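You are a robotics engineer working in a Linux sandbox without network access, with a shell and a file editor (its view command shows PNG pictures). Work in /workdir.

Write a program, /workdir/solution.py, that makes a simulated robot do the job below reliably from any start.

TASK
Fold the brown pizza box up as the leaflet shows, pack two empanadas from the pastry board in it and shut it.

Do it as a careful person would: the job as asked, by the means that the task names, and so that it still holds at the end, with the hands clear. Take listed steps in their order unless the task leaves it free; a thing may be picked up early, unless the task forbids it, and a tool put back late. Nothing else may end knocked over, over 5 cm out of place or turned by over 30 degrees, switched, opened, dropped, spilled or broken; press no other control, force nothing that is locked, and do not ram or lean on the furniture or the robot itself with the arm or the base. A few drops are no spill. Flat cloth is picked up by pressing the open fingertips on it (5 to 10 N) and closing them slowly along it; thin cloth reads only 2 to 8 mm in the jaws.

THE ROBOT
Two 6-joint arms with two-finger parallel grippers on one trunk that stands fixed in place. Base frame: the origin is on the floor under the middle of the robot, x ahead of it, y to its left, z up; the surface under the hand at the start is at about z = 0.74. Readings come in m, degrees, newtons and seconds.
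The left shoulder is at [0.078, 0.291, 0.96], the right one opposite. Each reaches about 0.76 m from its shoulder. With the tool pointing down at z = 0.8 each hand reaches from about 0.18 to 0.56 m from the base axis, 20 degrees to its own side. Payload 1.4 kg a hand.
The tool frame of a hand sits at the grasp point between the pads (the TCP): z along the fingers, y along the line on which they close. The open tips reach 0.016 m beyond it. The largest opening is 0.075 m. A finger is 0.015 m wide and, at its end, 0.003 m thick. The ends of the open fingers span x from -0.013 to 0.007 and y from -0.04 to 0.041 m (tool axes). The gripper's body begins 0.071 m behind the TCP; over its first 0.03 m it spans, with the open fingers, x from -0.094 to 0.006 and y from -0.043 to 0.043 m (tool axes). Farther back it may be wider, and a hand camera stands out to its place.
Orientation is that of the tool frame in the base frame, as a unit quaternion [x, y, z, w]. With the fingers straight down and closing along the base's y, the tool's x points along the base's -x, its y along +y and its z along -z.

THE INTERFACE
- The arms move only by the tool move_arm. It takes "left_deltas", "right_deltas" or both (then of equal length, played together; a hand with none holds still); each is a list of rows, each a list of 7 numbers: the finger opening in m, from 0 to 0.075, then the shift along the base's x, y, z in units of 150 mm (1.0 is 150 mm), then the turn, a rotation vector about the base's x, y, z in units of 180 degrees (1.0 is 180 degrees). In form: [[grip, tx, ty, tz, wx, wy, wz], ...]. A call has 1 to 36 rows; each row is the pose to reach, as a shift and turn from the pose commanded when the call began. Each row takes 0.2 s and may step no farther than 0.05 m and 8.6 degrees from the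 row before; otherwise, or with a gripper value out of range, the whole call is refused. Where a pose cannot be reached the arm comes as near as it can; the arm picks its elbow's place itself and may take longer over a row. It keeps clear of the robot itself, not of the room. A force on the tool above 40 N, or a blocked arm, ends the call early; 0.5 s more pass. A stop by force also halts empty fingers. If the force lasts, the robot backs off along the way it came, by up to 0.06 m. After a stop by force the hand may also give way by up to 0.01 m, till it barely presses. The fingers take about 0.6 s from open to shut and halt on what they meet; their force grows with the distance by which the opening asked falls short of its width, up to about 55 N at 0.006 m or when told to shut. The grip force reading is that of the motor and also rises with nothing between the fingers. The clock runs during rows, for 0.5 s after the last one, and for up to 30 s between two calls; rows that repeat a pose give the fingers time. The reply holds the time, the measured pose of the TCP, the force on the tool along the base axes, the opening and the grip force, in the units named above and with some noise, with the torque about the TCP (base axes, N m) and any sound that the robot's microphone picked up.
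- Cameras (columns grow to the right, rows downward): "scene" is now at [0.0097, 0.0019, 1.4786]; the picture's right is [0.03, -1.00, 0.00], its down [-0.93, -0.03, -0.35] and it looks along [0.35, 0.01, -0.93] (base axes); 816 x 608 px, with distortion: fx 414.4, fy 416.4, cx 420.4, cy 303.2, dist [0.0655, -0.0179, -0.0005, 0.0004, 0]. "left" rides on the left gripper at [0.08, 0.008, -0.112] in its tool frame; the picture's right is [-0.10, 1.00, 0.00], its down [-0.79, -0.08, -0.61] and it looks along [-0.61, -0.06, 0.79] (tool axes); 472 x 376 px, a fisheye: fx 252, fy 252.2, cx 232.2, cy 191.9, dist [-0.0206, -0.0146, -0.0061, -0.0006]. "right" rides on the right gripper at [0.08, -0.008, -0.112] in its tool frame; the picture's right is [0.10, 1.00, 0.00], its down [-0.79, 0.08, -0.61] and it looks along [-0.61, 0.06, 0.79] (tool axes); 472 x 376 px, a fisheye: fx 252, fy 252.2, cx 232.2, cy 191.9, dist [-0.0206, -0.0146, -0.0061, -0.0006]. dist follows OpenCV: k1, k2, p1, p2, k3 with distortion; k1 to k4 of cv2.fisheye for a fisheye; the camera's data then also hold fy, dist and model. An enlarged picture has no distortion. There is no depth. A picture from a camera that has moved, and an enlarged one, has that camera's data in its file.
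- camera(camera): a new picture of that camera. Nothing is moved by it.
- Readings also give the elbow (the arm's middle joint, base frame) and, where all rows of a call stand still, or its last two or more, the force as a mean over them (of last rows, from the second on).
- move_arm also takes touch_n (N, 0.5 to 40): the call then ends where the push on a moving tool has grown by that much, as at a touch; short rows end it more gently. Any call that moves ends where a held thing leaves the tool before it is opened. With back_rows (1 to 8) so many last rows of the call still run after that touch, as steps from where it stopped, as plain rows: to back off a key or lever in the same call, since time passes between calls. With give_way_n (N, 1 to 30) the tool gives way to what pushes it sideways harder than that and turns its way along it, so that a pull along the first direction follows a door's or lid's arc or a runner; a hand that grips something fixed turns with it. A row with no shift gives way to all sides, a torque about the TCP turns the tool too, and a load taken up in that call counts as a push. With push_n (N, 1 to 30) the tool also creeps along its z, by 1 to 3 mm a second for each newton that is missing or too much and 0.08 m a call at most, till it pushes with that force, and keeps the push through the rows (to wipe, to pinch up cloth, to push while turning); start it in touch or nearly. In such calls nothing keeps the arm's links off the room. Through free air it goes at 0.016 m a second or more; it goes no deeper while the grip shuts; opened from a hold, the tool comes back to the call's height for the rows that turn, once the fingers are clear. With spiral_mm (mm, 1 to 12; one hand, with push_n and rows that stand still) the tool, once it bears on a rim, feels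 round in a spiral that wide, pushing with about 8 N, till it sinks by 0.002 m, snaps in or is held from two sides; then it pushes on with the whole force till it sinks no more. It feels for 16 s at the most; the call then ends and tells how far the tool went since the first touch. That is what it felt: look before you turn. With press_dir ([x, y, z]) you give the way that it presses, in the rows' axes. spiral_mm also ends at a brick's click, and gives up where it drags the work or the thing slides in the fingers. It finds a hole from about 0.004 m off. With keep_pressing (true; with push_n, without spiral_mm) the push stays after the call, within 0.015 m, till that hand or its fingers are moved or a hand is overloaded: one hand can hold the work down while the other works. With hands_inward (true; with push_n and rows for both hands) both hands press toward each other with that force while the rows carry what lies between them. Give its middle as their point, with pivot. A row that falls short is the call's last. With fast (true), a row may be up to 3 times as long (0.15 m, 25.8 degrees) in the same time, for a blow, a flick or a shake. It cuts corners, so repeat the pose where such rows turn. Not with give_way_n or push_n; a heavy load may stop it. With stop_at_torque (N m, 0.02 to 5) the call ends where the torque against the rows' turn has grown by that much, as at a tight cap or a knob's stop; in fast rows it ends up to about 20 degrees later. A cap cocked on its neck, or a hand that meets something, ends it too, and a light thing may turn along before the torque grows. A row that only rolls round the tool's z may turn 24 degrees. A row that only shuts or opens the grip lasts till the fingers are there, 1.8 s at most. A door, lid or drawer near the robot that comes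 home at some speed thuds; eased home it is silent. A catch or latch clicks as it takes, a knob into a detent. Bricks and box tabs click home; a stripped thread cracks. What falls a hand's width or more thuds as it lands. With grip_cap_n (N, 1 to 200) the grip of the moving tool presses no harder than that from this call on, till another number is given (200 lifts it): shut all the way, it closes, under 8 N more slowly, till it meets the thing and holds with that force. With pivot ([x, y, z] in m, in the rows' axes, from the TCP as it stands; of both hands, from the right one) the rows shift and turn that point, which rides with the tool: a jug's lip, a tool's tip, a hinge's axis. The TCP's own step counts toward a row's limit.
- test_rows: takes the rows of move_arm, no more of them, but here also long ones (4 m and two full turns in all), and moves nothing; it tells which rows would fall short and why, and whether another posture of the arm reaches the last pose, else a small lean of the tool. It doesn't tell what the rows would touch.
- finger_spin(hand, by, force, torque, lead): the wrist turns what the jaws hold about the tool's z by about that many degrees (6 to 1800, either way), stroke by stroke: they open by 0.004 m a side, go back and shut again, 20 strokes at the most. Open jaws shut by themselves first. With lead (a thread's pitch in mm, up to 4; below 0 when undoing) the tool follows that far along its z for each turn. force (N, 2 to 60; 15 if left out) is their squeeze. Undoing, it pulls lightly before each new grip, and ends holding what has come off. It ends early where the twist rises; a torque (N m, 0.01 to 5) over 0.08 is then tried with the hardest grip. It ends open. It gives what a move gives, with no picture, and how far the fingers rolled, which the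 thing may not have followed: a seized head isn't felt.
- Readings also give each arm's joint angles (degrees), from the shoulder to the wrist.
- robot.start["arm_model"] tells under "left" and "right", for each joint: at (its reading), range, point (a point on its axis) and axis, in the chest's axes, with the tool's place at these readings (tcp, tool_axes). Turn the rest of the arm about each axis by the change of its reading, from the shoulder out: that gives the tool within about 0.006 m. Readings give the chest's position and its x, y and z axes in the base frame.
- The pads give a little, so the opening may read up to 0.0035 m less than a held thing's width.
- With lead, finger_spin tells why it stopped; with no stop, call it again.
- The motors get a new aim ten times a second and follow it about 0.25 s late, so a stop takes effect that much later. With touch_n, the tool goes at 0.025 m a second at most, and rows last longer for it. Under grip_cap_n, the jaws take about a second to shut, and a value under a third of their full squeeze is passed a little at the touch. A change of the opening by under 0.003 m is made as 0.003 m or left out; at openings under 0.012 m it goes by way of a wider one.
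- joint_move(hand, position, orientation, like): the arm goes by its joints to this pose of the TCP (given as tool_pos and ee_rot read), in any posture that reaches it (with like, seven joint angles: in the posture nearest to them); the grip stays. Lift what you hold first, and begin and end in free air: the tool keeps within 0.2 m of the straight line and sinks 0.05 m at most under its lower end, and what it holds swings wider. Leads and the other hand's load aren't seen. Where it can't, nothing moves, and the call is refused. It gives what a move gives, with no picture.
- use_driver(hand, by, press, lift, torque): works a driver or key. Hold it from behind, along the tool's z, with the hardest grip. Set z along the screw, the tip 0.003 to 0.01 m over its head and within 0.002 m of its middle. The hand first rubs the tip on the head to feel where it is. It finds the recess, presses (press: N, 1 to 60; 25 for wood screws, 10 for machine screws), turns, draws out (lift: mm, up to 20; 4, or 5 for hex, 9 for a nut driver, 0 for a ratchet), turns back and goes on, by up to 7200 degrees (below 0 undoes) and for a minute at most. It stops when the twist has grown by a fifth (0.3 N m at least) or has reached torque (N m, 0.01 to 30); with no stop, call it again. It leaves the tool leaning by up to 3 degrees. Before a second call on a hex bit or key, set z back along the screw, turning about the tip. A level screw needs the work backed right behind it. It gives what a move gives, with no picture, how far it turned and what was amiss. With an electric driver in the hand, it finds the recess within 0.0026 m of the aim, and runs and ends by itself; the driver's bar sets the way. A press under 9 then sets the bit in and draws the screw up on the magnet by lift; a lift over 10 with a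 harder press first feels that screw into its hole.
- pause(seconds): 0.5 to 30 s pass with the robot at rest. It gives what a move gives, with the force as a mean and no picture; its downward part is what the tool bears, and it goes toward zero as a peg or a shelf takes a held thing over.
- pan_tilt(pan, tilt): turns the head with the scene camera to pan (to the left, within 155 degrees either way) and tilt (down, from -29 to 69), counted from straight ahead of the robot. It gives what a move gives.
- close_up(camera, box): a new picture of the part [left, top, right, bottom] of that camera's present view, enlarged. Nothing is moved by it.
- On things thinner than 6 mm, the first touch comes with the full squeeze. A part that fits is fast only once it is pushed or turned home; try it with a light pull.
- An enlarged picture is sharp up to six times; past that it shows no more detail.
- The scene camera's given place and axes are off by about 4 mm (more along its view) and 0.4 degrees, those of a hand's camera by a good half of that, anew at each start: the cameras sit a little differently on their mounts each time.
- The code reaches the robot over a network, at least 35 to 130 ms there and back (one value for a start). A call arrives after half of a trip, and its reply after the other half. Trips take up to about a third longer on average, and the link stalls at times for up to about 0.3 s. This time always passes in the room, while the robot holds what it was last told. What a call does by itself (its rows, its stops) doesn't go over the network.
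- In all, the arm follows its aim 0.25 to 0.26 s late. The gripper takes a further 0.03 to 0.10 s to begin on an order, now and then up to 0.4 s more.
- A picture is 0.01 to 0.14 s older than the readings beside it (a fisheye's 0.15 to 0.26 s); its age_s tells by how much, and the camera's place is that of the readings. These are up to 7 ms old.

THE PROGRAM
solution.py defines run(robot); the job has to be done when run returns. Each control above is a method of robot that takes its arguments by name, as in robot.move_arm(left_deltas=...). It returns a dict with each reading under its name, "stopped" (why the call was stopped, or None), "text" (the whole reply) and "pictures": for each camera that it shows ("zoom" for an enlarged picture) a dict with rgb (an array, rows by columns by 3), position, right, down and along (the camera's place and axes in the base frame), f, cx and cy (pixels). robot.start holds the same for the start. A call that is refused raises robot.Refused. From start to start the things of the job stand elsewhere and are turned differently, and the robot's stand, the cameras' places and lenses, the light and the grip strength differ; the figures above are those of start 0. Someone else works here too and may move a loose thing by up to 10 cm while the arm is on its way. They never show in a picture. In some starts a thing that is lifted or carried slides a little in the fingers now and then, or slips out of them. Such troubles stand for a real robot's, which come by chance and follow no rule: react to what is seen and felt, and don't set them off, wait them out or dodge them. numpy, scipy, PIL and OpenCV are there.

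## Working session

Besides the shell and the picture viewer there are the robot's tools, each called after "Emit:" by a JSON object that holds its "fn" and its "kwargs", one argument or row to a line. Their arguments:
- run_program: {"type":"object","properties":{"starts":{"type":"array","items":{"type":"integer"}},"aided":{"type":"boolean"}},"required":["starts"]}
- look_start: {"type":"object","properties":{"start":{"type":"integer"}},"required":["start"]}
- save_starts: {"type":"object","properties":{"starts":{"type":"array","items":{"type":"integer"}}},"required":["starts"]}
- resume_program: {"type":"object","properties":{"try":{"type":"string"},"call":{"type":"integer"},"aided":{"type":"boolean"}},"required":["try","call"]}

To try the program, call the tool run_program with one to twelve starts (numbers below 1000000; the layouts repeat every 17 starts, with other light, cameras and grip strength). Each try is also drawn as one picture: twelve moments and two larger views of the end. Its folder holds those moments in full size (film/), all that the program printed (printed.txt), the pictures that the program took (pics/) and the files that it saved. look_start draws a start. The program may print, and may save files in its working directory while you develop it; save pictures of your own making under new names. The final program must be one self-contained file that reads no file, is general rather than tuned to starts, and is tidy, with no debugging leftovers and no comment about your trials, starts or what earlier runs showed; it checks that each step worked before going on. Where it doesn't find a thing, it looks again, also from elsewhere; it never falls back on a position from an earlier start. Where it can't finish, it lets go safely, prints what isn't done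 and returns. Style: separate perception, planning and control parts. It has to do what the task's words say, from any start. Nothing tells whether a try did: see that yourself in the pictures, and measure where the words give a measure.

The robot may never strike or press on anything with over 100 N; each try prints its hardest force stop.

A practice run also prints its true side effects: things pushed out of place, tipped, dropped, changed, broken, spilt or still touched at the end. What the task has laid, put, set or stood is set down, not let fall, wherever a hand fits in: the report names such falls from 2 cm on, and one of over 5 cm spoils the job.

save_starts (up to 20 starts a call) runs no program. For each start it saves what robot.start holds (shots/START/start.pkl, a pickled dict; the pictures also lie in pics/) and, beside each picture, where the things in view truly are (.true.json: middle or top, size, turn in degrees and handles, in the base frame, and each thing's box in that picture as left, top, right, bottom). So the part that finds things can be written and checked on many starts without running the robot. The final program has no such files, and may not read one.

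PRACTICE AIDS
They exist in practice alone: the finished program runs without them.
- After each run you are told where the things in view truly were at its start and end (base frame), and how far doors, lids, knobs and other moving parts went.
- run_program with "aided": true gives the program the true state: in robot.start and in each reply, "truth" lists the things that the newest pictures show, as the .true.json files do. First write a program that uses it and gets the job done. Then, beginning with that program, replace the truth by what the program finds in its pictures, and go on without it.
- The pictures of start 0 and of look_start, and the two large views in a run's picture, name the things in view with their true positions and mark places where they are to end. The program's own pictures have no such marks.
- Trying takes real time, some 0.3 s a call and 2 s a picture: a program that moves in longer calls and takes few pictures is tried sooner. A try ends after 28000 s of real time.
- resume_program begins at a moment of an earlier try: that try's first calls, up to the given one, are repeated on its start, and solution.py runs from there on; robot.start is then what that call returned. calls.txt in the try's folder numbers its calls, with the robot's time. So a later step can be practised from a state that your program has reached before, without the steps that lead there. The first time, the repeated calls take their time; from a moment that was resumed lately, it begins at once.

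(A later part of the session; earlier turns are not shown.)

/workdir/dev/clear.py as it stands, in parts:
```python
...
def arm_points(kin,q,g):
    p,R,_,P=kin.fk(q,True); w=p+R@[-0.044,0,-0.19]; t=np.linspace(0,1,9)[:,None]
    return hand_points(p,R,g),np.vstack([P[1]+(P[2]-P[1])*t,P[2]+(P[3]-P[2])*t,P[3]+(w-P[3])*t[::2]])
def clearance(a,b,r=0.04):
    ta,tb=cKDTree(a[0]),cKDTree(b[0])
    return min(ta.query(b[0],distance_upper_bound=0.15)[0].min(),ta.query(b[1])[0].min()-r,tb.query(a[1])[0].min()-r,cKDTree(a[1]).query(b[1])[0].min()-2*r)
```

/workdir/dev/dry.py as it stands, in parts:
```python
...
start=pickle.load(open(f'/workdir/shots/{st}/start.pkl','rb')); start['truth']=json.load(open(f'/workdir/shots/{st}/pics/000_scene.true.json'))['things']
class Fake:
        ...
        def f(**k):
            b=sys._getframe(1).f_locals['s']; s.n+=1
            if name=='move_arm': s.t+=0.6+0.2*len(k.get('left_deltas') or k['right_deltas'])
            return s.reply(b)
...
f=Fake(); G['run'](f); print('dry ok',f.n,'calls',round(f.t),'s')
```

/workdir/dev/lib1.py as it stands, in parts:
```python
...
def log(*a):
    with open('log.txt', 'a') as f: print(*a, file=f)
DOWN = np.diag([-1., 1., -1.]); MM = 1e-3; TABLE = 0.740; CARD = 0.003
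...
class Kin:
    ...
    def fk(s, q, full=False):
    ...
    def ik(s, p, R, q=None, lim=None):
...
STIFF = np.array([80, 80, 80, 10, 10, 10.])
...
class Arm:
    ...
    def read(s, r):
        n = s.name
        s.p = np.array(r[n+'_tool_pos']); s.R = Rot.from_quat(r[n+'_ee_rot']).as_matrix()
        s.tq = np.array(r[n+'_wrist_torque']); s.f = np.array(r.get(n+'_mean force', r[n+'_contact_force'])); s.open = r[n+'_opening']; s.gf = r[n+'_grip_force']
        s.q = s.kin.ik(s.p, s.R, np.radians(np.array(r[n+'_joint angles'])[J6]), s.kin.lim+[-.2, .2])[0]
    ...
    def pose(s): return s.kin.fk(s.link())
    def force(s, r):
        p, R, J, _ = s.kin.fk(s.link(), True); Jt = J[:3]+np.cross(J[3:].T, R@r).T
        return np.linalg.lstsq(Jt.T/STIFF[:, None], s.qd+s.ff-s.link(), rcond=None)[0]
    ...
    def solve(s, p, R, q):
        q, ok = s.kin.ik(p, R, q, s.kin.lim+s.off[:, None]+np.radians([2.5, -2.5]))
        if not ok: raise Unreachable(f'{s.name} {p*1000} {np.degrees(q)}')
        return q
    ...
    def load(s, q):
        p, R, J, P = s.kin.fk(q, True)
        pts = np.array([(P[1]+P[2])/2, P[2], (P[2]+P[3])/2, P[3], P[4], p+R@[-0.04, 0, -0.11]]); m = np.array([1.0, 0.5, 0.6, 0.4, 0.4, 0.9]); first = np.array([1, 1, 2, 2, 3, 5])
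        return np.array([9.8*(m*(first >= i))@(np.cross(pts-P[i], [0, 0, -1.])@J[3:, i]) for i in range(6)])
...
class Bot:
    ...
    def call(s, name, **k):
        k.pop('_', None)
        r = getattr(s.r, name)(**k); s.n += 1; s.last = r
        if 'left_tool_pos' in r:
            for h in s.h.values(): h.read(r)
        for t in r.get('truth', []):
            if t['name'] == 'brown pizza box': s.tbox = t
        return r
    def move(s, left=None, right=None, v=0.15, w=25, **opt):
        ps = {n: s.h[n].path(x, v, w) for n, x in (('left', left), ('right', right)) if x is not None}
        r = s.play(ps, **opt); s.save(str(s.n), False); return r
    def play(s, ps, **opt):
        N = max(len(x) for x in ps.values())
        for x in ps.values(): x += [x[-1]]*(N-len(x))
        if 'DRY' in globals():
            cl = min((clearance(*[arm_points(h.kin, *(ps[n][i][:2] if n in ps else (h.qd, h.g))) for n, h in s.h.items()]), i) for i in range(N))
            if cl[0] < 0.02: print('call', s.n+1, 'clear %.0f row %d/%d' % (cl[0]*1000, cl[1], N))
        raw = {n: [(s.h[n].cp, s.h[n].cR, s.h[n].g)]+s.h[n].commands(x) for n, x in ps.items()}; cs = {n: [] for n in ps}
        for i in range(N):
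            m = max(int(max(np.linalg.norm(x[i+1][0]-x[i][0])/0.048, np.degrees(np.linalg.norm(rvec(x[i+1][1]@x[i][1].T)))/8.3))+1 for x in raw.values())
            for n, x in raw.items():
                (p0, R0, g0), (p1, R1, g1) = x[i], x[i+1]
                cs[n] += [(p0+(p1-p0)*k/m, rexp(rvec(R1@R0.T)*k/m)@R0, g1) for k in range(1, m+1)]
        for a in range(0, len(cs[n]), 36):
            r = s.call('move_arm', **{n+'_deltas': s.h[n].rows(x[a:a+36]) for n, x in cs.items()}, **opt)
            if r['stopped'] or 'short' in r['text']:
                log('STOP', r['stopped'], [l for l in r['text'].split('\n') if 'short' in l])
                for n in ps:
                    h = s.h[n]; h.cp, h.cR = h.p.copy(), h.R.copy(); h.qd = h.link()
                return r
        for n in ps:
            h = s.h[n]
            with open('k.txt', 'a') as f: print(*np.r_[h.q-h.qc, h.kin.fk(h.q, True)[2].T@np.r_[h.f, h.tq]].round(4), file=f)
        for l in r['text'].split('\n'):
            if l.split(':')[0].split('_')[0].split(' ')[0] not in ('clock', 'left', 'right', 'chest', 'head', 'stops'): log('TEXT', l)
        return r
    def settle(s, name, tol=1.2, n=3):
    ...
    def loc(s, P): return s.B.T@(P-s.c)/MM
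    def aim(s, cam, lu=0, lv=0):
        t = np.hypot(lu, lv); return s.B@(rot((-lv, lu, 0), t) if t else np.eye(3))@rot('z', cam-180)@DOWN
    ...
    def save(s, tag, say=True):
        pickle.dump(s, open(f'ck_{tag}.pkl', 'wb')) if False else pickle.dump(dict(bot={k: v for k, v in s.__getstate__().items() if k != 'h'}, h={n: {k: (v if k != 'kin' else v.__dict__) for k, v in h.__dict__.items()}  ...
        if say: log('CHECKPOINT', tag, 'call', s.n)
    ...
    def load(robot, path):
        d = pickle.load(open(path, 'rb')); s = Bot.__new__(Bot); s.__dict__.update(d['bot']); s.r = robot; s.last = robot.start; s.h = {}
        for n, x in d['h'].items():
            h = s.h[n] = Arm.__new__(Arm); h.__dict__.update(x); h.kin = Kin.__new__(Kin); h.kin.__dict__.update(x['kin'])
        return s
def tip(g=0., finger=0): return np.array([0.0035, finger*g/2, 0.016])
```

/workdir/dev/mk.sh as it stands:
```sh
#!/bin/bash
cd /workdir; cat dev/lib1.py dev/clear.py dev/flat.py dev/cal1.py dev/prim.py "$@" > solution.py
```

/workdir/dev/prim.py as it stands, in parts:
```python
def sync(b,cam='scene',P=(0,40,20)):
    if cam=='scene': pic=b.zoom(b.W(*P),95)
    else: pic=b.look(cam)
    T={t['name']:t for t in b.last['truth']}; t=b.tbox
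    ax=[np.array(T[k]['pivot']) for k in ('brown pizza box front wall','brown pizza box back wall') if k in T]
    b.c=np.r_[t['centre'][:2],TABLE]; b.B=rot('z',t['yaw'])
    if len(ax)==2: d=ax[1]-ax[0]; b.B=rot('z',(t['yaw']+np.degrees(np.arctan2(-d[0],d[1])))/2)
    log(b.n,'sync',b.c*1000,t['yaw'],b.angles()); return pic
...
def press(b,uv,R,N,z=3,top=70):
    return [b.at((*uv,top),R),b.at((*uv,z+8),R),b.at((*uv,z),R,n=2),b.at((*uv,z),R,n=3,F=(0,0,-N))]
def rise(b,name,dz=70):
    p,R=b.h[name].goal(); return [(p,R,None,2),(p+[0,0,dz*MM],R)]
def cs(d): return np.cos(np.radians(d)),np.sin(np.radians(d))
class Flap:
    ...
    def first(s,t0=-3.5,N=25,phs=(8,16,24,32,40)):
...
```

```bash
cd /workdir
cat > dev/plan.py <<'E'
def reach(b,name,wps,margin=5):
    h=b.h[name]; out=[]; p,R=wps[0][:2]; d=p-h.kin.pt[0]; az=np.arctan2(d[1],d[0])
    q=h.kin.at.copy(); lim=h.kin.lim+h.off[:,None]+np.radians([margin,-margin])
    for w in wps:
        q,ok=h.kin.ik(w[0],w[1],q,lim)
        if not ok: return None
        qc=q+h.kin.fk(q,True)[2].T@w[4]/STIFF
        if np.any(qc<lim[:,0]-0.03) or np.any(qc>lim[:,1]+0.03): return None
        out.append((arm_points(h.kin,q,max(0,w[2])),arm_points(h.kin,qc,max(0,w[2]))))
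    return out
def leans(cams,us,vs,cam0,u0=0,v0=0): return [(abs(c-cam0)/60+np.hypot(u-u0,v-v0)/20,c,u,v) for c in cams for u in us for v in vs if np.hypot(u,v)<=42]
def choose(b,work,hold,need=0.018):
    """work, hold: (hand, [(cost, key, waypoints)]); the cheapest pair whose arms keep clear of each other."""
    cache={}
    def shapes(name,c):
        if id(c) not in cache: cache[id(c)]=reach(b,name,c[2])
        return cache[id(c)]
    best=(-1,None,None)
    for cost,w,k in sorted(((w[0]+k[0],w,k) for w in work[1] for k in hold[1]),key=lambda x:x[0]):
        A=shapes(work[0],w); B=A and shapes(hold[0],k)
        if not B: continue
        cl=1
        for a in A[::-1]:
            cl=min(cl,clearance(a[0],B[-1][0]),clearance(a[1],B[-1][1]))
            if cl<=best[0]: break
        if cl>best[0]: best=(cl,w[1],k[1])
        if cl>=need: break
    log('choose',f'{best[0]*1000:.0f}',best[1:],len(cache)); return best[1:]
def now(b,part):
    t=[x['now'] for x in b.last.get('truth',[]) if x['name']=='brown pizza box '+part and 'now' in x]; return t[0] if t else -1
class Sweep:
    def __init__(s,b,name,c,n,L,R,part): s.b,s.name,s.c,s.n,s.L,s.R,s.part=b,name,np.array(c,float),np.array(n,float),L,R,part
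    def at(s,x,z,n=None,F=(0,0)): return s.b.at((*(s.c+s.n*x),z),s.R,0.,0,n,(*(s.n*F[0]),F[1]))
    def push(s,ph,radial,tang): c,k=cs(ph); return -radial*c-tang*k,-radial*k+tang*c
    def arc(s,ph,r,T,n=None): c,k=cs(ph); return s.at(r*c+3*k,2+r*k-2*c,n,s.push(ph-8,0,T))
    def keys(s): return [s.at(s.L+14,2),s.at(s.L,10,F=(-5,2)),s.arc(100,s.L*.72,4),s.arc(170,s.L*.72,5)]
    def where(s):
        p,R=s.b.h[s.name].pose(); P=s.b.loc(p+R@tip()); return (P[:2]-s.c)@s.n,P[2]
    def go(s,tag,wps,**k):
        b=s.b; b.move(**{s.name:wps},**k); h=b.h[s.name]; x,z=s.where(); F=b.B.T@h.force(tip()); bx=b.loc(np.array(b.tbox['centre']))
        log(f"{b.n} {tag} {x:.0f},{z:.0f} F{F[:2]@s.n:.1f},{F[2]:.1f} ={now(b,s.part):.0f} bx{bx[0]:.0f},{bx[1]:.0f},{b.tbox['yaw']:.0f}"); return x,z
    def near(s): return [s.at(s.L+14,75),s.at(s.L+14,9)]
    def run(s,res=11,N=6,T=2.8,last=172):
        L=s.L; r=0.72*L; d=L*cs(res)[1]
        s.go('down',[s.at(L+14,0,3,(0,-1)),s.at(L+3,0,3,(-2,-1)),s.at(L+3,0,3,(-N,0))])
        for phs in ((22,34),(46,58),(70,)):
            x,z=s.go(f'up{phs[-1]}',[s.at(L*cs(p)[0]+4,L*cs(p)[1]-d,2,s.push(p,N*min(1,(85-p)/45),T)) for p in phs])
        T=T/0.72; goal=75
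        for i in range(10):
            ph=np.degrees(np.arccos(min(1,(x-4)/L)) if x>4 else np.arctan2(z-3,x-3))
            if i: T=np.clip(T+0.6*np.radians(goal-ph)*r*(0.17+0.33*cs(ph)[0]**2),1,8)
            if ph>152: break
            goal=min(ph+26,162); x,z=s.go(f' {ph:.0f}>{goal:.0f} T{T:.1f}',[s.arc(goal,r,T,3)])
        s.go('flat',[s.arc(last,r,T+3,3),(None,None,None,1)])
    def leave(s):
        L=s.L; r=.72*L; s.go('leave',[s.at(-r*.85,r*.6,2,(0,-1)),s.at(-r*.3,r,3),s.at(14,r,3),s.at(16,L+35)])
E
cat > dev/e25.py <<'E'
def run(robot):
    b=Bot.load(robot,'/workdir/runs/030_start16/ck_five.pkl')
    for k,(sg,part) in enumerate(((1,'right side'),(-1,'left side'))):
        mk=lambda v,c,lu,lv: Sweep(b,'left',(81.5*sg,v),(sg,0),43.2,b.aim(c,lu,lv),part)
        W=[(c0+abs(v-10)/50,(v,c,lu,lv),mk(v,c,lu,lv).keys()) for v in (10,40) for c0,c,lu,lv in leans((90,135,180,225,270) if sg>0 else (45,90,270),(0,12*sg),(0,15,30),90,8*sg)]
        H=[(c0+abs(u)/40+abs(v+15)/40,(u,v,c,lu,lv),[b.at((u,v,3),b.aim(c,lu,lv),F=(0,0,-24))]) for u in (0,-20*sg) for v in (-15,-40) for c0,c,lu,lv in leans((120,180,230,270,320),(-20,0,15),(-10,-25),230,-10,-15)]
        w,hd=choose(b,('left',W),('right',H)); f=mk(*w); RH=b.aim(*hd[2:])
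        if k: b.move(right=rise(b,'right',110))
        b.move(left=[f.at(60,110)]); b.move(left=f.near(),right=press(b,hd[:2],RH,24,top=90)); b.settle('left',n=1)
        f.run(); b.call('pause',seconds=3 if k else 10); f.leave()
    b.move(left=[b.at((0,150,150),b.aim(90))],right=rise(b,'right',100)); sync(b); b.save('sides')
E
time bash dev/mk.sh dev/plan.py dev/e25.py; time python3 dev/dry.py 16 2>&1 | tail -12; grep choose /tmp/dry/log.txt
```

```text
call 80 clear -3 row 17/26
call 89 clear 18 row 2/4
call 92 clear -0 row 7/8
call 93 clear -66 row 6/13
call 94 clear 3 row 0/19
call 106 clear 16 row 10/12
dry ok 29 calls 55 s
choose 19 ((10, 90, 0, 15), (-20, -15, 270, -20, -10)) 69
choose 27 ((10, 45, -12, 0), (20, -15, 230, 0, -25)) 52
real	0m0.008s
user	0m0.004s
sys	0m0.002s

real	0m2.558s
user	0m2.451s
sys	0m0.091s
```

```bash
cd /workdir && cat >> dev/plan.py <<'E'
def aside(b,name,dz=90):
    p,R=b.h[name].goal(); P=b.loc(p); z=max(P[2]+20,dz); sg=1 if name=='left' else -1
    return [(p,R,None,2),(b.W(P[0],P[1],z),R),(b.W(min(P[0],0),max(sg*P[1],190)*sg,z+20),R)]
def come(b,name,wps):
    P=b.loc(wps[0][0]); sg=1 if name=='left' else -1
    return [(b.W(min(P[0],0),max(sg*P[1],190)*sg,P[2]+20),*wps[0][1:3])]+wps
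E
python3 - <<'E'
s=open('/workdir/dev/e25.py').read()
s=s.replace("""        if k: b.move(right=rise(b,'right',110))
        b.move(left=[f.at(60,110)]); b.move(left=f.near(),right=press(b,hd[:2],RH,24,top=90)); b.settle('left',n=1)
""","""        b.move(left=aside(b,'left'),**(dict(right=aside(b,'right')) if k else {}))
        b.move(right=come(b,'right',press(b,hd[:2],RH,24,top=90))); b.move(left=come(b,'left',f.near())); b.settle('left',n=1)
""").replace("b.move(left=[b.at((0,150,150),b.aim(90))],right=rise(b,'right',100));","b.move(left=aside(b,'left'),right=aside(b,'right'));")
open('/workdir/dev/e25.py','w').write(s)
E
bash dev/mk.sh dev/plan.py dev/e25.py; python3 dev/dry.py 16 2>&1 | tail -12
```

```text
  File "solution.py", line 429, in run
    b.move(right=come(b,'right',press(b,hd[:2],RH,24,top=90))); b.move(left=come(b,'left',f.near())); b.settle('left',n=1)
                                                                ~~~~~~^^^^^^^^^^^^^^^^^^^^^^^^^^^^^^
  File "solution.py", line 123, in move
    ps = {n: s.h[n].path(x, v, w) for n, x in (('left', left), ('right', right)) if x is not None}
             ~~~~~~~~~~~^^^^^^^^^
  File "solution.py", line 87, in path
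    q = s.solve(p+(p1-p)*t, rexp(rv*t)@R, q); out.append((q, g+(g1-g)*t if g1 > -0.5 and g > -0.5 else g1, W+(W1-W)*t))
  File "solution.py", line 75, in solve
    if not ok: raise Unreachable(f'{s.name} {p*1000} {np.degrees(q)}')
               ^^^^^^^^^^^^^^^^^^^^^^^^^^^^^^^^^^^^^^^^^^^^^^^^^^^^^^^
Unreachable: left [353.6 346.4 865.7] [  -6.7    5.6  124.8   48.6   81.1 -115.2]
```

```bash
cd /workdir && python3 - <<'E'
s=open('dev/plan.py').read()
s=s[:s.index('def aside')]
s+='''def joint_path(h,qs,g):
    out=[]; q0=h.qd
    for q in qs:
        (p0,R0),(p1,R1)=h.kin.fk(q0),h.kin.fk(q); n=int(max(np.linalg.norm(p1-p0)/0.036,np.abs(q-q0).max()/0.11))+1
        ts=np.arange(1,n+1)/n
        if q is qs[-1]: ts=np.r_[ts[:-1],1-np.array([.45,.12,0])/n]
        out+=[(q0+(q-q0)*t,g,np.zeros(6)) for t in ts]; q0=q
    return out
def lift(b,name,z=95):
    h=b.h[name]; p,R=h.goal(); dz=z*MM+TABLE-(p+R@tip())[2]
    if dz>0.004: b.move(**{name:[(p,R,None,2 if np.any(h.W) else 1),(p+[0,0,dz],R)]})
def transit(b,name,wp):
    h=b.h[name]; o=b.h['right' if name=='left' else 'left']; other=arm_points(o.kin,o.qd,max(0,o.g)); lift(b,name)
    q1=h.solve(wp[0],wp[1],h.kin.at); out=np.array([1 if name=='left' else -1,0,0,0,0,0])*0.45
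    def up(q,dz): p,R=h.kin.fk(q); return h.kin.ik(p+[0,0,dz],R,q)[0]
    best=(-1,None)
    for via in ([],[up((h.qd+q1)/2,0.07)],[q1+out],[h.qd+out,q1+out],[up(h.qd+out,0.08),up(q1+out,0.08)]):
        path=joint_path(h,via+[q1],wp[2]); pts=[arm_points(h.kin,x[0],wp[2]) for x in path]
        cl=min(min(clearance(a,other),a[0][:,2].min()-TABLE-0.055) for a in pts)
        if cl>best[0]: best=(cl,path)
        if cl>=min(0.02,clearance(pts[-1],other)-0.003,pts[-1][0][:,2].min()-TABLE-0.058): break
    b.play({name:best[1]})
def park(b,name): transit(b,name,(np.array([0.3,0.36 if name=='left' else -0.25,0.93]),DOWN,0.))
'''
open('dev/plan.py','w').write(s)
s=open('/workdir/dev/e25.py').read()
a=s.index("        b.move(left=aside"); c=s.index("        f.run()")
s=s[:a]+"""        park(b,'left'); P=press(b,hd[:2],RH,24,top=80); transit(b,'right',P[0]); b.move(right=P[1:])
        transit(b,'left',f.near()[0]); b.move(left=f.near()[1:]); b.settle('left',n=1)
"""+s[c:]
s=s.replace("b.move(left=aside(b,'left'),right=aside(b,'right'));","park(b,'left'); park(b,'right');")
open('/workdir/dev/e25.py','w').write(s)
E
bash dev/mk.sh dev/plan.py dev/e25.py; python3 dev/dry.py 16 2>&1 | tail -12
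```

```text
call 92 clear 18 row 2/4
dry ok 39 calls 83 s
```

Emit:
{"fn": "resume_program", "kwargs": {
  "try": "runs/030_start16",
  "call": 78,
  "aided": true
}}

```text
start 16: the program ran to its end; ended at 283 s after 52 calls; force stops 0; side effects: none; picture: runs/031_start16/film.png
truly, at the start (base frame, m): brown pizza box middle [0.387, 0.152, 0.741], turned -6.0 degrees; empanada middle [0.333, -0.188, 0.769], turned 117.0 degrees; brown pizza box inside top [0.387, 0.153, 0.743], turned -6.0 degrees; empanada middle [0.41, -0.136, 0.769], turned 129.0 degrees; pastry board middle [0.372, -0.162, 0.747], turned 124.0 degrees; brown pizza box left side middle [0.285, 0.163, 0.741], turned to 0.0 degrees (shut 90.0, open 0.0); brown pizza box left front ear middle [0.274, 0.063, 0.741], turned to -0.0 degrees (shut 90.0, open 0.0); brown pizza box front wall middle [0.377, 0.054, 0.741], turned to -0.0 degrees (shut 90.0, open 0.0); brown pizza box wall top middle [0.374, 0.029, 0.741], turned to -0.0 degrees (shut 90.0, open 0.0); brown pizza box inner wall middle [0.372, 0.005, 0.741], turned to 0.0 degrees (shut 90.0, open 0.0); brown pizza box left back ear middle [0.295, 0.26, 0.741], turned to 0.0 degrees (shut 90.0, open 0.0); brown pizza box back wall middle [0.398, 0.249, 0.741], turned to -0.0 degrees (shut 90.0, open 0.0); brown pizza box right side middle [0.49, 0.141, 0.741], turned to 0.0 degrees (shut 90.0, open 0.0); brown pizza box right front ear middle [0.479, 0.041, 0.741], turned to -0.0 degrees (shut 90.0, open 0.0); brown pizza box right back ear middle [0.5, 0.238, 0.741], turned to 0.0 degrees (shut 90.0, open 0.0); brown pizza box left lid wing middle [0.315, 0.354, 0.741], turned to 0.0 degrees (shut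 90.0, open 0.0)
truly, at the end (base frame, m): brown pizza box middle [0.387, 0.153, 0.742], turned -6.0 degrees; empanada middle [0.333, -0.188, 0.769], turned 117.0 degrees; brown pizza box inside top [0.387, 0.155, 0.743], turned -6.0 degrees; empanada middle [0.41, -0.136, 0.769], turned 129.0 degrees; brown pizza box left lid wing middle [0.315, 0.356, 0.745], turned to 11.0 degrees (shut 90.0, open 0.0); brown pizza box left back ear middle [0.295, 0.261, 0.746], turned to 0.0 degrees (shut 90.0, open 0.0); pastry board middle [0.372, -0.162, 0.747], turned 124.0 degrees; brown pizza box lid middle [0.407, 0.344, 0.742], turned to -0.0 degrees (shut 90.0, open 0.0); brown pizza box lid flap middle [0.416, 0.431, 0.745], turned to 10.7 degrees (shut 90.0, open 0.0); brown pizza box back wall middle [0.397, 0.251, 0.742], turned to 0.0 degrees (shut 90.0, open 0.0); rusty sieve middle [0.47, -0.38, 0.786], turned -90.0 degrees; new sieve middle [0.36, -0.46, 0.786], turned -90.0 degrees; brown pizza box left side middle [0.285, 0.164, 0.746], turned to 10.8 degrees (shut 90.0, open 0.0); brown pizza box right lid wing middle [0.5, 0.337, 0.742], turned to 2.6 degrees (shut 90.0, open 0.0); brown pizza box right back ear middle [0.492, 0.234, 0.764], turned to -42.8 degrees (shut 90.0, open 0.0); ring nut middle [0.26, -0.49, 0.75], turned 180.0 degrees
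truly, parts that move: brown pizza box left side turns from 90 (shut) to 0 (open) degrees: 0 at the start, 0 to 14 on the way, 10.8 at the end; brown pizza box left front ear turns from 90 (shut) to 0 (open) degrees: -0 at the start, -0 to 0.1 on the way, 0.1 at the end; brown pizza box front wall turns from 90 (shut) to 0 (open) degrees: -0 at the start, -0 to 0.2 on the way, 0 at the end; brown pizza box wall top turns from 90 (shut) to 0 (open) degrees: -0 at the start, -0 to -0 on the way, 0 at the end; brown pizza box inner wall turns from 90 (shut) to 0 (open) degrees: 0 at the start, 0 to 0 on the way, 0 at the end; brown pizza box left back ear turns from 90 (shut) to 0 (open) degrees: 0 at the start, 0 to 0 on the way, 0 at the end; brown pizza box back wall turns from 90 (shut) to 0 (open) degrees: -0 at the start, -0.1 to 0.1 on the way, 0 at the end; brown pizza box right side turns from 90 (shut) to 0 (open) degrees: 0 at the start, 0 to 159.8 on the way, 95.3 at the end
```

```bash
cd /workdir && cat runs/031_start16/log.txt
```

```text
choose 19 ((10, 90, 0, 15), (-20, -15, 270, -20, -10)) 69
85 down 42,3 F-5.5,-1.2 =13 bx1,1,-6
86 up34 39,16 F-6.6,-1.1 =32 bx1,1,-6
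87 up58 32,24 F-5.1,0.4 =45 bx1,1,-6
88 up70 24,31 F-4.3,0.4 =59 bx1,1,-6
89  62>88 T3.9 7,37 F-4.0,-0.6 =84 bx1,1,-6
90  87>113 T4.0 -9,36 F-3.8,-2.8 =104 bx1,1,-6
91  109>135 T4.2 -23,29 F-2.6,-4.9 =131 bx1,1,-6
92  134>160 T4.3 -23,26 F-1.2,-9.1 =135 bx1,1,-6
93  139>162 T6.8 -24,24 F-2.5,-10.7 =138 bx1,1,-6
94  143>162 T8.0 -26,22 F-3.1,-11.1 =141 bx1,1,-6
95  147>162 T8.0 -26,22 F-3.2,-11.0 =141 bx1,1,-6
96  147>162 T8.0 -26,22 F-3.2,-11.0 =141 bx1,1,-6
97  147>162 T8.0 -26,22 F-3.2,-11.0 =141 bx1,1,-6
98  147>162 T8.0 -26,22 F-3.2,-11.0 =141 bx1,1,-6
99 flat -28,19 F-2.1,-15.8 =146 bx1,1,-6
101 leave 17,79 F-0.1,-0.2 =95 bx1,1,-6
choose 27 ((10, 45, -12, 0), (20, -15, 230, 0, -25)) 52
STOP None ["left hand out of reach, approached as far as the arm can: row 1 (row 1: the arm would meet the robot's body; short by 0.023 m and 1.0 degrees)"]
STOP None ["left hand out of reach, approached as far as the arm can: row 1 (row 1: the arm would meet the robot's body; short by 0.027 m and 2.0 degrees)"]
109 down 55,75 F-5.4,1.6 =11 bx1,1,-6
STOP None ["left hand out of reach, approached as far as the arm can: row 1 (row 1: the arm would meet the robot's body; short by 0.023 m and 4.0 degrees)"]
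110 up34 54,75 F-6.0,0.5 =11 bx1,1,-6
STOP None ["left hand out of reach, approached as far as the arm can: row 1 (row 1: the arm would meet the robot's body; short by 0.045 m and 7.0 degrees)"]
111 up58 54,75 F-4.0,-0.8 =11 bx1,1,-6
STOP None ["left hand out of reach, approached as far as the arm can: row 1 (row 1: the arm would meet the robot's body; short by 0.047 m and 6.0 degrees)"]
112 up70 56,75 F-3.1,-0.4 =11 bx1,1,-6
STOP None ["left hand out of reach, approached as far as the arm can: row 1 (row 1: the arm would meet the robot's body; short by 0.029 m and 4.0 degrees)"]
113  0>26 T3.9 56,75 F-1.3,3.5 =11 bx1,1,-6
STOP None ["left hand out of reach, approached as far as the arm can: row 1 (row 1: the arm would meet the robot's body; short by 0.032 m and 5.0 degrees)"]
114  0>26 T8.0 56,75 F-2.6,7.2 =11 bx1,1,-6
STOP None ["left hand out of reach, approached as far as the arm can: row 1 (row 1: the arm would meet the robot's body; short by 0.042 m and 8.0 degrees)"]
115  0>26 T8.0 56,75 F-2.6,7.2 =11 bx1,1,-6
STOP None ["left hand out of reach, approached as far as the arm can: row 1 (row 1: the arm would meet the robot's body; short by 0.042 m and 8.0 degrees)"]
116  0>26 T8.0 56,75 F-2.6,7.2 =11 bx1,1,-6
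STOP None ["left hand out of reach, approached as far as the arm can: row 1 (row 1: the arm would meet the robot's body; short by 0.043 m and 8.0 degrees)"]
117  0>26 T8.0 56,75 F-2.6,7.2 =11 bx1,1,-6
STOP None ["left hand out of reach, approached as far as the arm can: row 1 (row 1: the arm would meet the robot's body; short by 0.042 m and 8.0 degrees)"]
118  0>26 T8.0 56,75 F-2.6,7.2 =11 bx1,1,-6
STOP None ["left hand out of reach, approached as far as the arm can: row 1 (row 1: the arm would meet the robot's body; short by 0.042 m and 8.0 degrees)"]
119  0>26 T8.0 56,75 F-2.6,7.2 =11 bx1,1,-6
STOP None ["left hand out of reach, approached as far as the arm can: row 1 (row 1: the arm would meet the robot's body; short by 0.042 m and 8.0 degrees)"]
120  0>26 T8.0 56,75 F-2.6,7.2 =11 bx1,1,-6
STOP None ["left hand out of reach, approached as far as the arm can: row 1 (row 1: the arm would meet the robot's body; short by 0.042 m and 8.0 degrees)"]
121  0>26 T8.0 56,75 F-2.6,7.2 =11 bx1,1,-6
STOP None ["left hand out of reach, approached as far as the arm can: row 1 (row 1: the arm would meet the robot's body; short by 0.042 m and 8.0 degrees)"]
122  0>26 T8.0 56,75 F-2.6,7.2 =11 bx1,1,-6
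STOP None ["left hand out of reach, approached as far as the arm can: row 1 (row 1: the arm would meet the robot's body; short by 0.029 m and 3.0 degrees)"]
123 flat 56,75 F-2.7,-10.0 =11 bx1,1,-6
STOP None ["left hand out of reach, approached as far as the arm can: row 1 (row 1: the arm would meet the robot's body; short by 0.027 m and 1.0 degrees)"]
125 leave 54,75 F0.0,0.0 =11 bx1,1,-6
130 sync [387. 153. 740.] -6.0 LLW=11.0 LS=10.8 LF=10.7 RBE=-42.8 RLW=2.6 |[0 0 2]-6,0
CHECKPOINT sides call 130
```

```bash
cd /workdir
python3 - <<'E'
import json
t=json.load(open('shots/4/pics/000_scene.true.json'))
for x in t['things']:
    if 'pizza' not in x['name']: print({k:x[k] for k in x if k not in('box',)})
E
grep -n "HALF" -A3 dev/flat.py | head -12; cat dev/top.py
```

```text
{'name': 'empanada', 'centre': [0.252, -0.275, 0.769], 'size': [0.108, 0.051, 0.03], 'yaw': -106.0, 'tilt': 0, 'foot_top_z': [0.754, 0.784]}
{'name': 'empanada', 'centre': [0.339, -0.309, 0.769], 'size': [0.108, 0.051, 0.029], 'yaw': -118.0, 'tilt': 0, 'foot_top_z': [0.754, 0.783]}
{'name': 'pastry board', 'centre': [0.295, -0.292, 0.747], 'size': [0.135, 0.2, 0.014], 'yaw': -111.0, 'tilt': 0, 'foot_top_z': [0.74, 0.754]}
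1:HALF = [(0,-167.6),(27.1,-167.6),(29.2,-170.6),(60.4,-170.6),(62.3,-167.6),(75.9,-167.6),(79,-119.7),(83,-119.7),None,(84.3,-120),(84.3,-129.2),(112.6,-129.2),(122.4,-109.5),(122.4,-73.6),(124.7,-73.6),(124.7,73.6),(122.4,73.6),(122.4,103.4),(112.6,123.2),(84.3,123.2),None,(84.5,127.3),(91.3,131.3),(98.5,139.3),(105.5,149.8),(112,164.2),(112,241.5),(77.3,254.8),(77.3,262.5),(72.3,262.5),(60.4,296.3),(0,296.3)]
2-def outline_samples(step=4.):
3-    P,N,E=[],[],[]
4:    for i,(a,b) in enumerate(zip(HALF[:-1],HALF[1:])):
5-        if a is None or b is None: continue
6-        a,b=np.array(a,float),np.array(b,float); L=np.linalg.norm(b-a)
7-        if L<7: continue
import json
for f in ('lib1','flat'): exec(open(f'dev/{f}.py').read())
from PIL import Image
tiles=[]; k=300
for st in range(17):
    s=pickle.load(open(f'shots/{st}/start.pkl','rb')); T={}
    for c in ('left','right','scene'):
        for t in json.load(open(f'shots/{st}/pics/000_{c}.true.json'))['things']: T[t['name']]=t
    X,Y=np.meshgrid(0.85-np.arange(int(0.85*k))/k,0.65-np.arange(int(1.05*k))/k,indexing='ij'); P=np.stack([X,Y,0*X+.74],-1)
    pic=s['pictures']['scene']; u,v=project(pic,P); im=cv2.remap(pic['rgb'],u.astype('f'),v.astype('f'),cv2.INTER_LINEAR); im=(255*(im/255.)**0.65).astype('u1')
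    px=lambda p:(int((0.65-p[1])*k),int((0.85-p[0])*k))
    t=T['brown pizza box']; B=rot('z',t['yaw']); H=[p for p in HALF if p]; O=[np.array(t['centre'])+B@[a*sg/1000,b/1000,0] for sg,L in ((1,H),(-1,H[::-1])) for a,b in L]
    cv2.polylines(im,[np.array([px(p) for p in O])],True,(0,255,0))
    out=f'{st} box {t["centre"][:2]} {t["yaw"]}'
    for n in ('leaflet','pastry board'):
        if n in T:
            l=T[n]; L=rot('z',l['yaw']); C=[np.array(l['centre'])+L@[a*l['size'][0]/2,b*l['size'][1]/2,0] for a,b in ((1,1),(1,-1),(-1,-1),(-1,1))]
            cv2.polylines(im,[np.array([px(p) for p in C])],True,(0,255,255)); out+=f' {n[:4]} {(B.T@(np.array(l["centre"])-t["centre"])*1000)[:2].round()} {l["yaw"]-t["yaw"]:.0f}'
    for y in (.3,-.3): cv2.circle(im,px((.06,y)),int(.57*k),(255,255,0))
    cv2.putText(im,str(st),(3,18),0,0.6,(255,255,255),2); tiles.append(im); print(out)
print(T.keys(), T.get('leaflet'))
while len(tiles)%5: tiles.append(tiles[0]*0)
Image.fromarray(np.vstack([np.hstack(tiles[i:i+5]) for i in range(0,len(tiles),5)])).save('pics/s.png')
```

```bash
cd /workdir && python3 dev/top.py | cut -c1-200
```

```text
0 box [0.261, 0.141] -39.0 past [ 242. -183.] -87
1 box [0.357, 0.154] 29.0
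2 box [0.512, -0.047] 29.0 past [-208. -191.] -181
3 box [0.393, 0.173] -12.0
4 box [0.274, 0.017] -13.0 past [  90. -296.] -98
5 box [0.465, 0.065] -13.0 past [ 187. -243.] -67
6 box [0.473, 0.114] -34.0
7 box [0.488, 0.172] 32.0 past [-241. -249.] 76
8 box [0.459, 0.096] -12.0 past [ 132. -300.] -87
9 box [0.426, 0.262] 5.0
10 box [0.322, 0.086] 1.0 past [ -25. -283.] 101
11 box [0.399, 0.126] 29.0
12 box [0.333, 0.183] -6.0 past [  69. -374.] 36
13 box [0.474, 0.149] 20.0 past [-163. -274.] -86
14 box [0.478, 0.168] -5.0
15 box [0.442, 0.24] 3.0
16 box [0.387, 0.152] -6.0 past [  18. -314.] 130
dict_keys(['brown pizza box', 'empanada', 'brown pizza box inside', 'pastry board', 'brown pizza box left side', 'brown pizza box left front ear', 'brown pizza box front wall', 'brown pizza box wall t
```

View /workdir/pics/s.png

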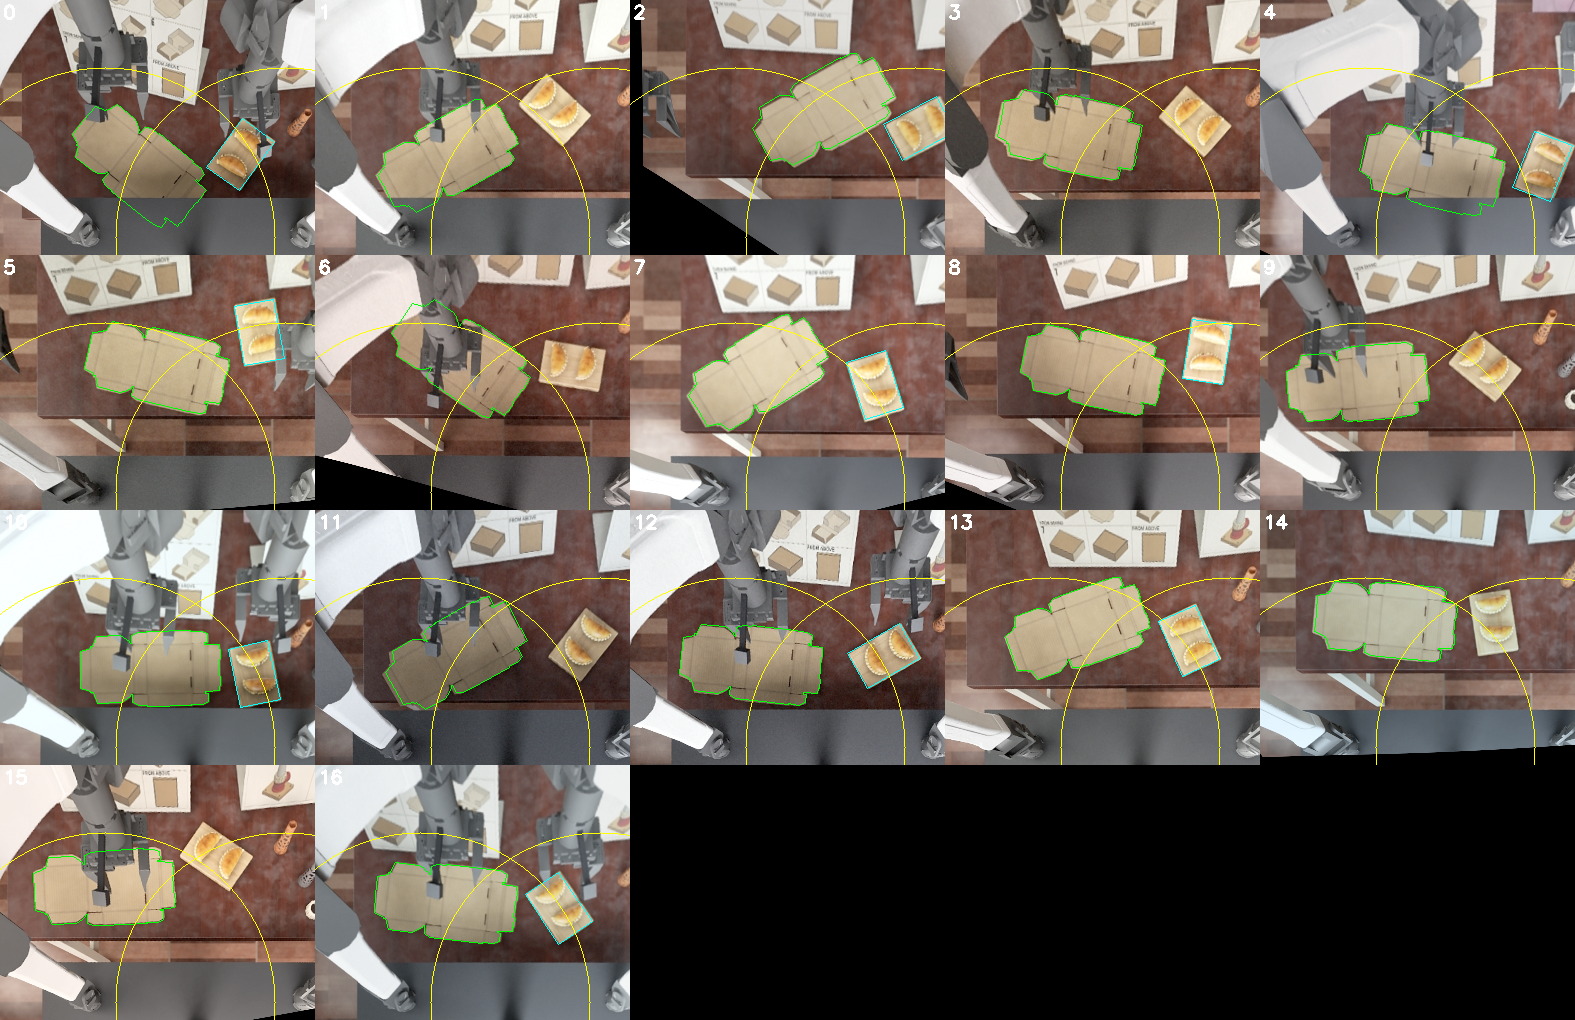

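```bash
cd /workdir && python3 - <<'E'
s=open('dev/plan.py').read()
s=s.replace("""        out.append((arm_points(h.kin,q,max(0,w[2])),arm_points(h.kin,qc,max(0,w[2]))))
""","""        out.append((arm_points(h.kin,q,max(0,w[2])),arm_points(h.kin,qc,max(0,w[2]))))
        if any(np.any((a[0][:,2]>0.88)&(a[0][:,0]<0.195)) for a in out[-1]): return None
""")
s=s.replace("def run(s,res=11,N=6,T=2.8,last=172):","def run(s,res=11,N=6,T=2.8,last=172,hold=5):")
s=s.replace("if ph>152: break\n            goal=min(ph+26,162)","if ph>last-18: break\n            goal=min(ph+26,last-8)")
s=s.replace("[s.arc(last,r,T+3,3),(None,None,None,1)])","[s.arc(last,r,T+1,3),(None,None,None,1)]); s.b.call('pause',seconds=hold)")
s=s.replace("s.arc(170,s.L*.72,5)]","s.arc(150,s.L*.72,5)]")
s=s.replace("[s.at(-r*.85,r*.6,2,(0,-1)),s.at(-r*.3,r,3),s.at(14,r,3)","[s.at(-r*.7,r*.8,2,(0,-1)),s.at(-r*.3,r,3),s.at(14,r,3)")
s+='''def station(b,work,hold,N,first):
    """Choose the two poses, put the holding hand down and bring the working hand over its start."""
    w,k=choose(b,work,hold); h=b.h[hold[0]]; P=press(b,k[:2],b.aim(*k[2:]),N,top=80)
    if np.linalg.norm(h.goal()[0]-P[-1][0])>0.002 or not np.any(h.W):
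        lift(b,work[0]); park(b,work[0]); transit(b,hold[0],P[0]); b.move(**{hold[0]:P[1:]})
    transit(b,work[0],first(w)); return w
def holds(b,name,spots,N,cams=None):
    sg=1 if name=='left' else -1; cams=cams or ((90,135,180,240) if sg>0 else (120,180,230,270,320))
    return name,[(c0+i*0.3,(u,v,c,lu,lv),[b.at((u,v,3),b.aim(c,lu,lv),F=(0,0,-N))]) for i,(u,v) in enumerate(spots) for c0,c,lu,lv in leans(cams,(-20,0,15),(10*sg,25*sg),180-45*sg,-10,15*sg)]
def ear_path(b,su,sv,R,angles,r=38,z=24):
    out=[]
    for e in angles:
        c,k=cs(e); d=np.array([-su*k,sv*c]); t=np.array([-su*c,-sv*k]); P=np.array([81.5*su,73.5*sv])+r*d-5*t
        out.append(b.at((*P,z),R,0.,0,2,(*(t*(1.0 if e>0 else 0)),0)))
    return out
def ear(b,su,sv,start=-22,last=168):
    name,other=('right','left') if sv<0 else ('left','right'); part=('right' if su>0 else 'left')+(' front ear' if sv<0 else ' back ear')
    W=[(c0,(c,lu,lv),ear_path(b,su,sv,b.aim(c,lu,lv),(start,90,last))) for c0,c,lu,lv in leans((90,115,135) if sv<0 else (230,250,270),(-15,0,10),(0,15*sv,28*sv),180+90*sv)]
    top=lambda w:ear_path(b,su,sv,b.aim(*w),(start,),z=85)[0]
    R=b.aim(*station(b,(name,W),holds(b,other,[(0,-sv*95)],20),20,top))
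    b.move(**{name:[ear_path(b,su,sv,R,(start,))[0][:3]]}); b.settle(name,n=1)
    for A in (np.linspace(start,90,6)[1:],np.linspace(90,last,5)[1:]):
        b.move(**{name:ear_path(b,su,sv,R,A)}); log(b.n,part,A[-1],now(b,part),b.loc(b.h[name].pose()[0]+R@tip()))
    b.move(**{name:ear_path(b,su,sv,R,(140,110,80,60))+[ear_path(b,su,sv,R,(60,),z=85)[0][:3]]})
'''
open('dev/plan.py','w').write(s)
s=open('dev/lib1.py').read()
s=s.replace("""                for n in ps:
                    h = s.h[n]; h.cp""","""                raise RuntimeError('stop')
                for n in ps:
                    h = s.h[n]; h.cp""")
open('dev/lib1.py','w').write(s)
E
cat > dev/e26.py <<'E'
def run(robot):
    b=Bot.load(robot,'/workdir/runs/030_start16/ck_five.pkl')
    for sg,part in ((1,'right side'),(-1,'left side')):
        mk=lambda v,c,lu,lv: Sweep(b,'left',(81.5*sg,v),(sg,0),43.2,b.aim(c,lu,lv),part)
        W=[(c0+abs(v-10)/50,(v,c,lu,lv),mk(v,c,lu,lv).keys()) for v in (10,40) for c0,c,lu,lv in leans((90,135,180,225,270) if sg>0 else (70,90,270),(0,12*sg),(0,15,30),90,8*sg)]
        f=mk(*station(b,('left',W),holds(b,'right',[(0,-15),(-20*sg,-15),(0,-40),(-20*sg,-40)],24),24,lambda w:mk(*w).near()[0]))
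        b.move(left=f.near()[1:]); b.settle('left',n=1); f.run(last=138,hold=12); f.leave()
    lift(b,'left'); sync(b,'left'); b.save('sides')
    for sv in (1,-1):
        for su in (1,-1): ear(b,su,sv)
    park(b,'left'); park(b,'right'); sync(b,P=(0,0,20)); b.save('ears')
E
bash dev/mk.sh dev/plan.py dev/e26.py; python3 dev/dry.py 16 2>&1 | tail -12;  grep choose /tmp/dry/log.txt
```

```text
dry ok 76 calls 181 s
choose 24 ((10, 90, 0, 0), (-20, -15, 270, -20, -25)) 46
choose 22 ((40, 90, 0, 15), (20, -40, 230, 0, -25)) 106
choose 31 ((270, 10, 0), (0, -95, 230, -20, -25)) 7
choose 26 ((270, 0, 0), (0, -95, 230, 0, -10)) 3
choose 37 ((115, 10, -15), (0, 95, 135, -20, 10)) 14
choose 56 ((135, 10, 0), (0, 95, 135, 0, 10)) 14
```

Emit:
{"fn": "resume_program", "kwargs": {
  "try": "runs/030_start16",
  "call": 78,
  "aided": true
}}

```text
start 16: the program ran to its end; ended at 400 s after 85 calls; force stops 0; side effects: none; picture: runs/032_start16/film.png
truly, at the start (base frame, m): brown pizza box middle [0.387, 0.152, 0.741], turned -6.0 degrees; empanada middle [0.333, -0.188, 0.769], turned 117.0 degrees; brown pizza box inside top [0.387, 0.153, 0.743], turned -6.0 degrees; empanada middle [0.41, -0.136, 0.769], turned 129.0 degrees; pastry board middle [0.372, -0.162, 0.747], turned 124.0 degrees; brown pizza box left side middle [0.285, 0.163, 0.741], turned to 0.0 degrees (shut 90.0, open 0.0); brown pizza box left front ear middle [0.274, 0.063, 0.741], turned to -0.0 degrees (shut 90.0, open 0.0); brown pizza box front wall middle [0.377, 0.054, 0.741], turned to -0.0 degrees (shut 90.0, open 0.0); brown pizza box wall top middle [0.374, 0.029, 0.741], turned to -0.0 degrees (shut 90.0, open 0.0); brown pizza box inner wall middle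 [0.372, 0.005, 0.741], turned to 0.0 degrees (shut 90.0, open 0.0); brown pizza box left back ear middle [0.295, 0.26, 0.741], turned to 0.0 degrees (shut 90.0, open 0.0); brown pizza box back wall middle [0.398, 0.249, 0.741], turned to -0.0 degrees (shut 90.0, open 0.0); brown pizza box right side middle [0.49, 0.141, 0.741], turned to 0.0 degrees (shut 90.0, open 0.0); brown pizza box right front ear middle [0.479, 0.041, 0.741], turned to -0.0 degrees (shut 90.0, open 0.0); brown pizza box right back ear middle [0.5, 0.238, 0.741], turned to 0.0 degrees (shut 90.0, open 0.0); brown pizza box left lid wing middle [0.315, 0.354, 0.741], turned to 0.0 degrees (shut 90.0, open 0.0)
truly, at the end (base frame, m): brown pizza box middle [0.388, 0.153, 0.742], turned -7.0 degrees; empanada middle [0.333, -0.188, 0.769], turned 117.0 degrees; brown pizza box inside top [0.389, 0.155, 0.743], turned -7.0 degrees; empanada middle [0.41, -0.136, 0.769], turned 129.0 degrees; brown pizza box left lid wing middle [0.319, 0.357, 0.745], turned to 11.0 degrees (shut 90.0, open 0.0); brown pizza box left back ear middle [0.335, 0.235, 0.768], turned to 85.5 degrees (shut 90.0, open 0.0); pastry board middle [0.372, -0.162, 0.747], turned 124.0 degrees; brown pizza box lid middle [0.411, 0.343, 0.742], turned to 0.0 degrees (shut 90.0, open 0.0); brown pizza box lid flap middle [0.421, 0.431, 0.745], turned to 10.7 degrees (shut 90.0, open 0.0); brown pizza box back wall middle [0.4, 0.251, 0.742], turned to -0.0 degrees (shut 90.0, open 0.0); rusty sieve middle [0.47, -0.38, 0.786], turned -90.0 degrees; brown pizza box left side middle [0.303, 0.163, 0.763], turned to 77.0 degrees (shut 90.0, open 0.0); new sieve middle [0.36, -0.46, 0.786], turned -90.0 degrees; brown pizza box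 right back ear middle [0.464, 0.22, 0.771], turned to 86.0 degrees (shut 90.0, open 0.0); brown pizza box right lid wing middle [0.504, 0.335, 0.742], turned to 2.6 degrees (shut 90.0, open 0.0); ring nut middle [0.26, -0.49, 0.75], turned 180.0 degrees
truly, parts that move: brown pizza box left side turns from 90 (shut) to 0 (open) degrees: 0 at the start, 0 to 139.6 on the way, 77 at the end; brown pizza box left front ear turns from 90 (shut) to 0 (open) degrees: -0 at the start, -11.1 to 162.5 on the way, 83.4 at the end; brown pizza box front wall turns from 90 (shut) to 0 (open) degrees: -0 at the start, -0 to 0.1 on the way, 0 at the end; brown pizza box wall top turns from 90 (shut) to 0 (open) degrees: -0 at the start, -0 to 0.2 on the way, 0.2 at the end; brown pizza box inner wall turns from 90 (shut) to 0 (open) degrees: 0 at the start, 0 to 0 on the way, 0 at the end; brown pizza box left back ear turns from 90 (shut) to 0 (open) degrees: 0 at the start, -11.1 to 166.3 on the way, 85.5 at the end; brown pizza box back wall turns from 90 (shut) to 0 (open) degrees: -0 at the start, -0.1 to 0.1 on the way, -0 at the end; brown pizza box right side turns from 90 (shut) to 0 (open) degrees: 0 at the start, 0 to 135.4 on the way, 67.2 at the end
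```

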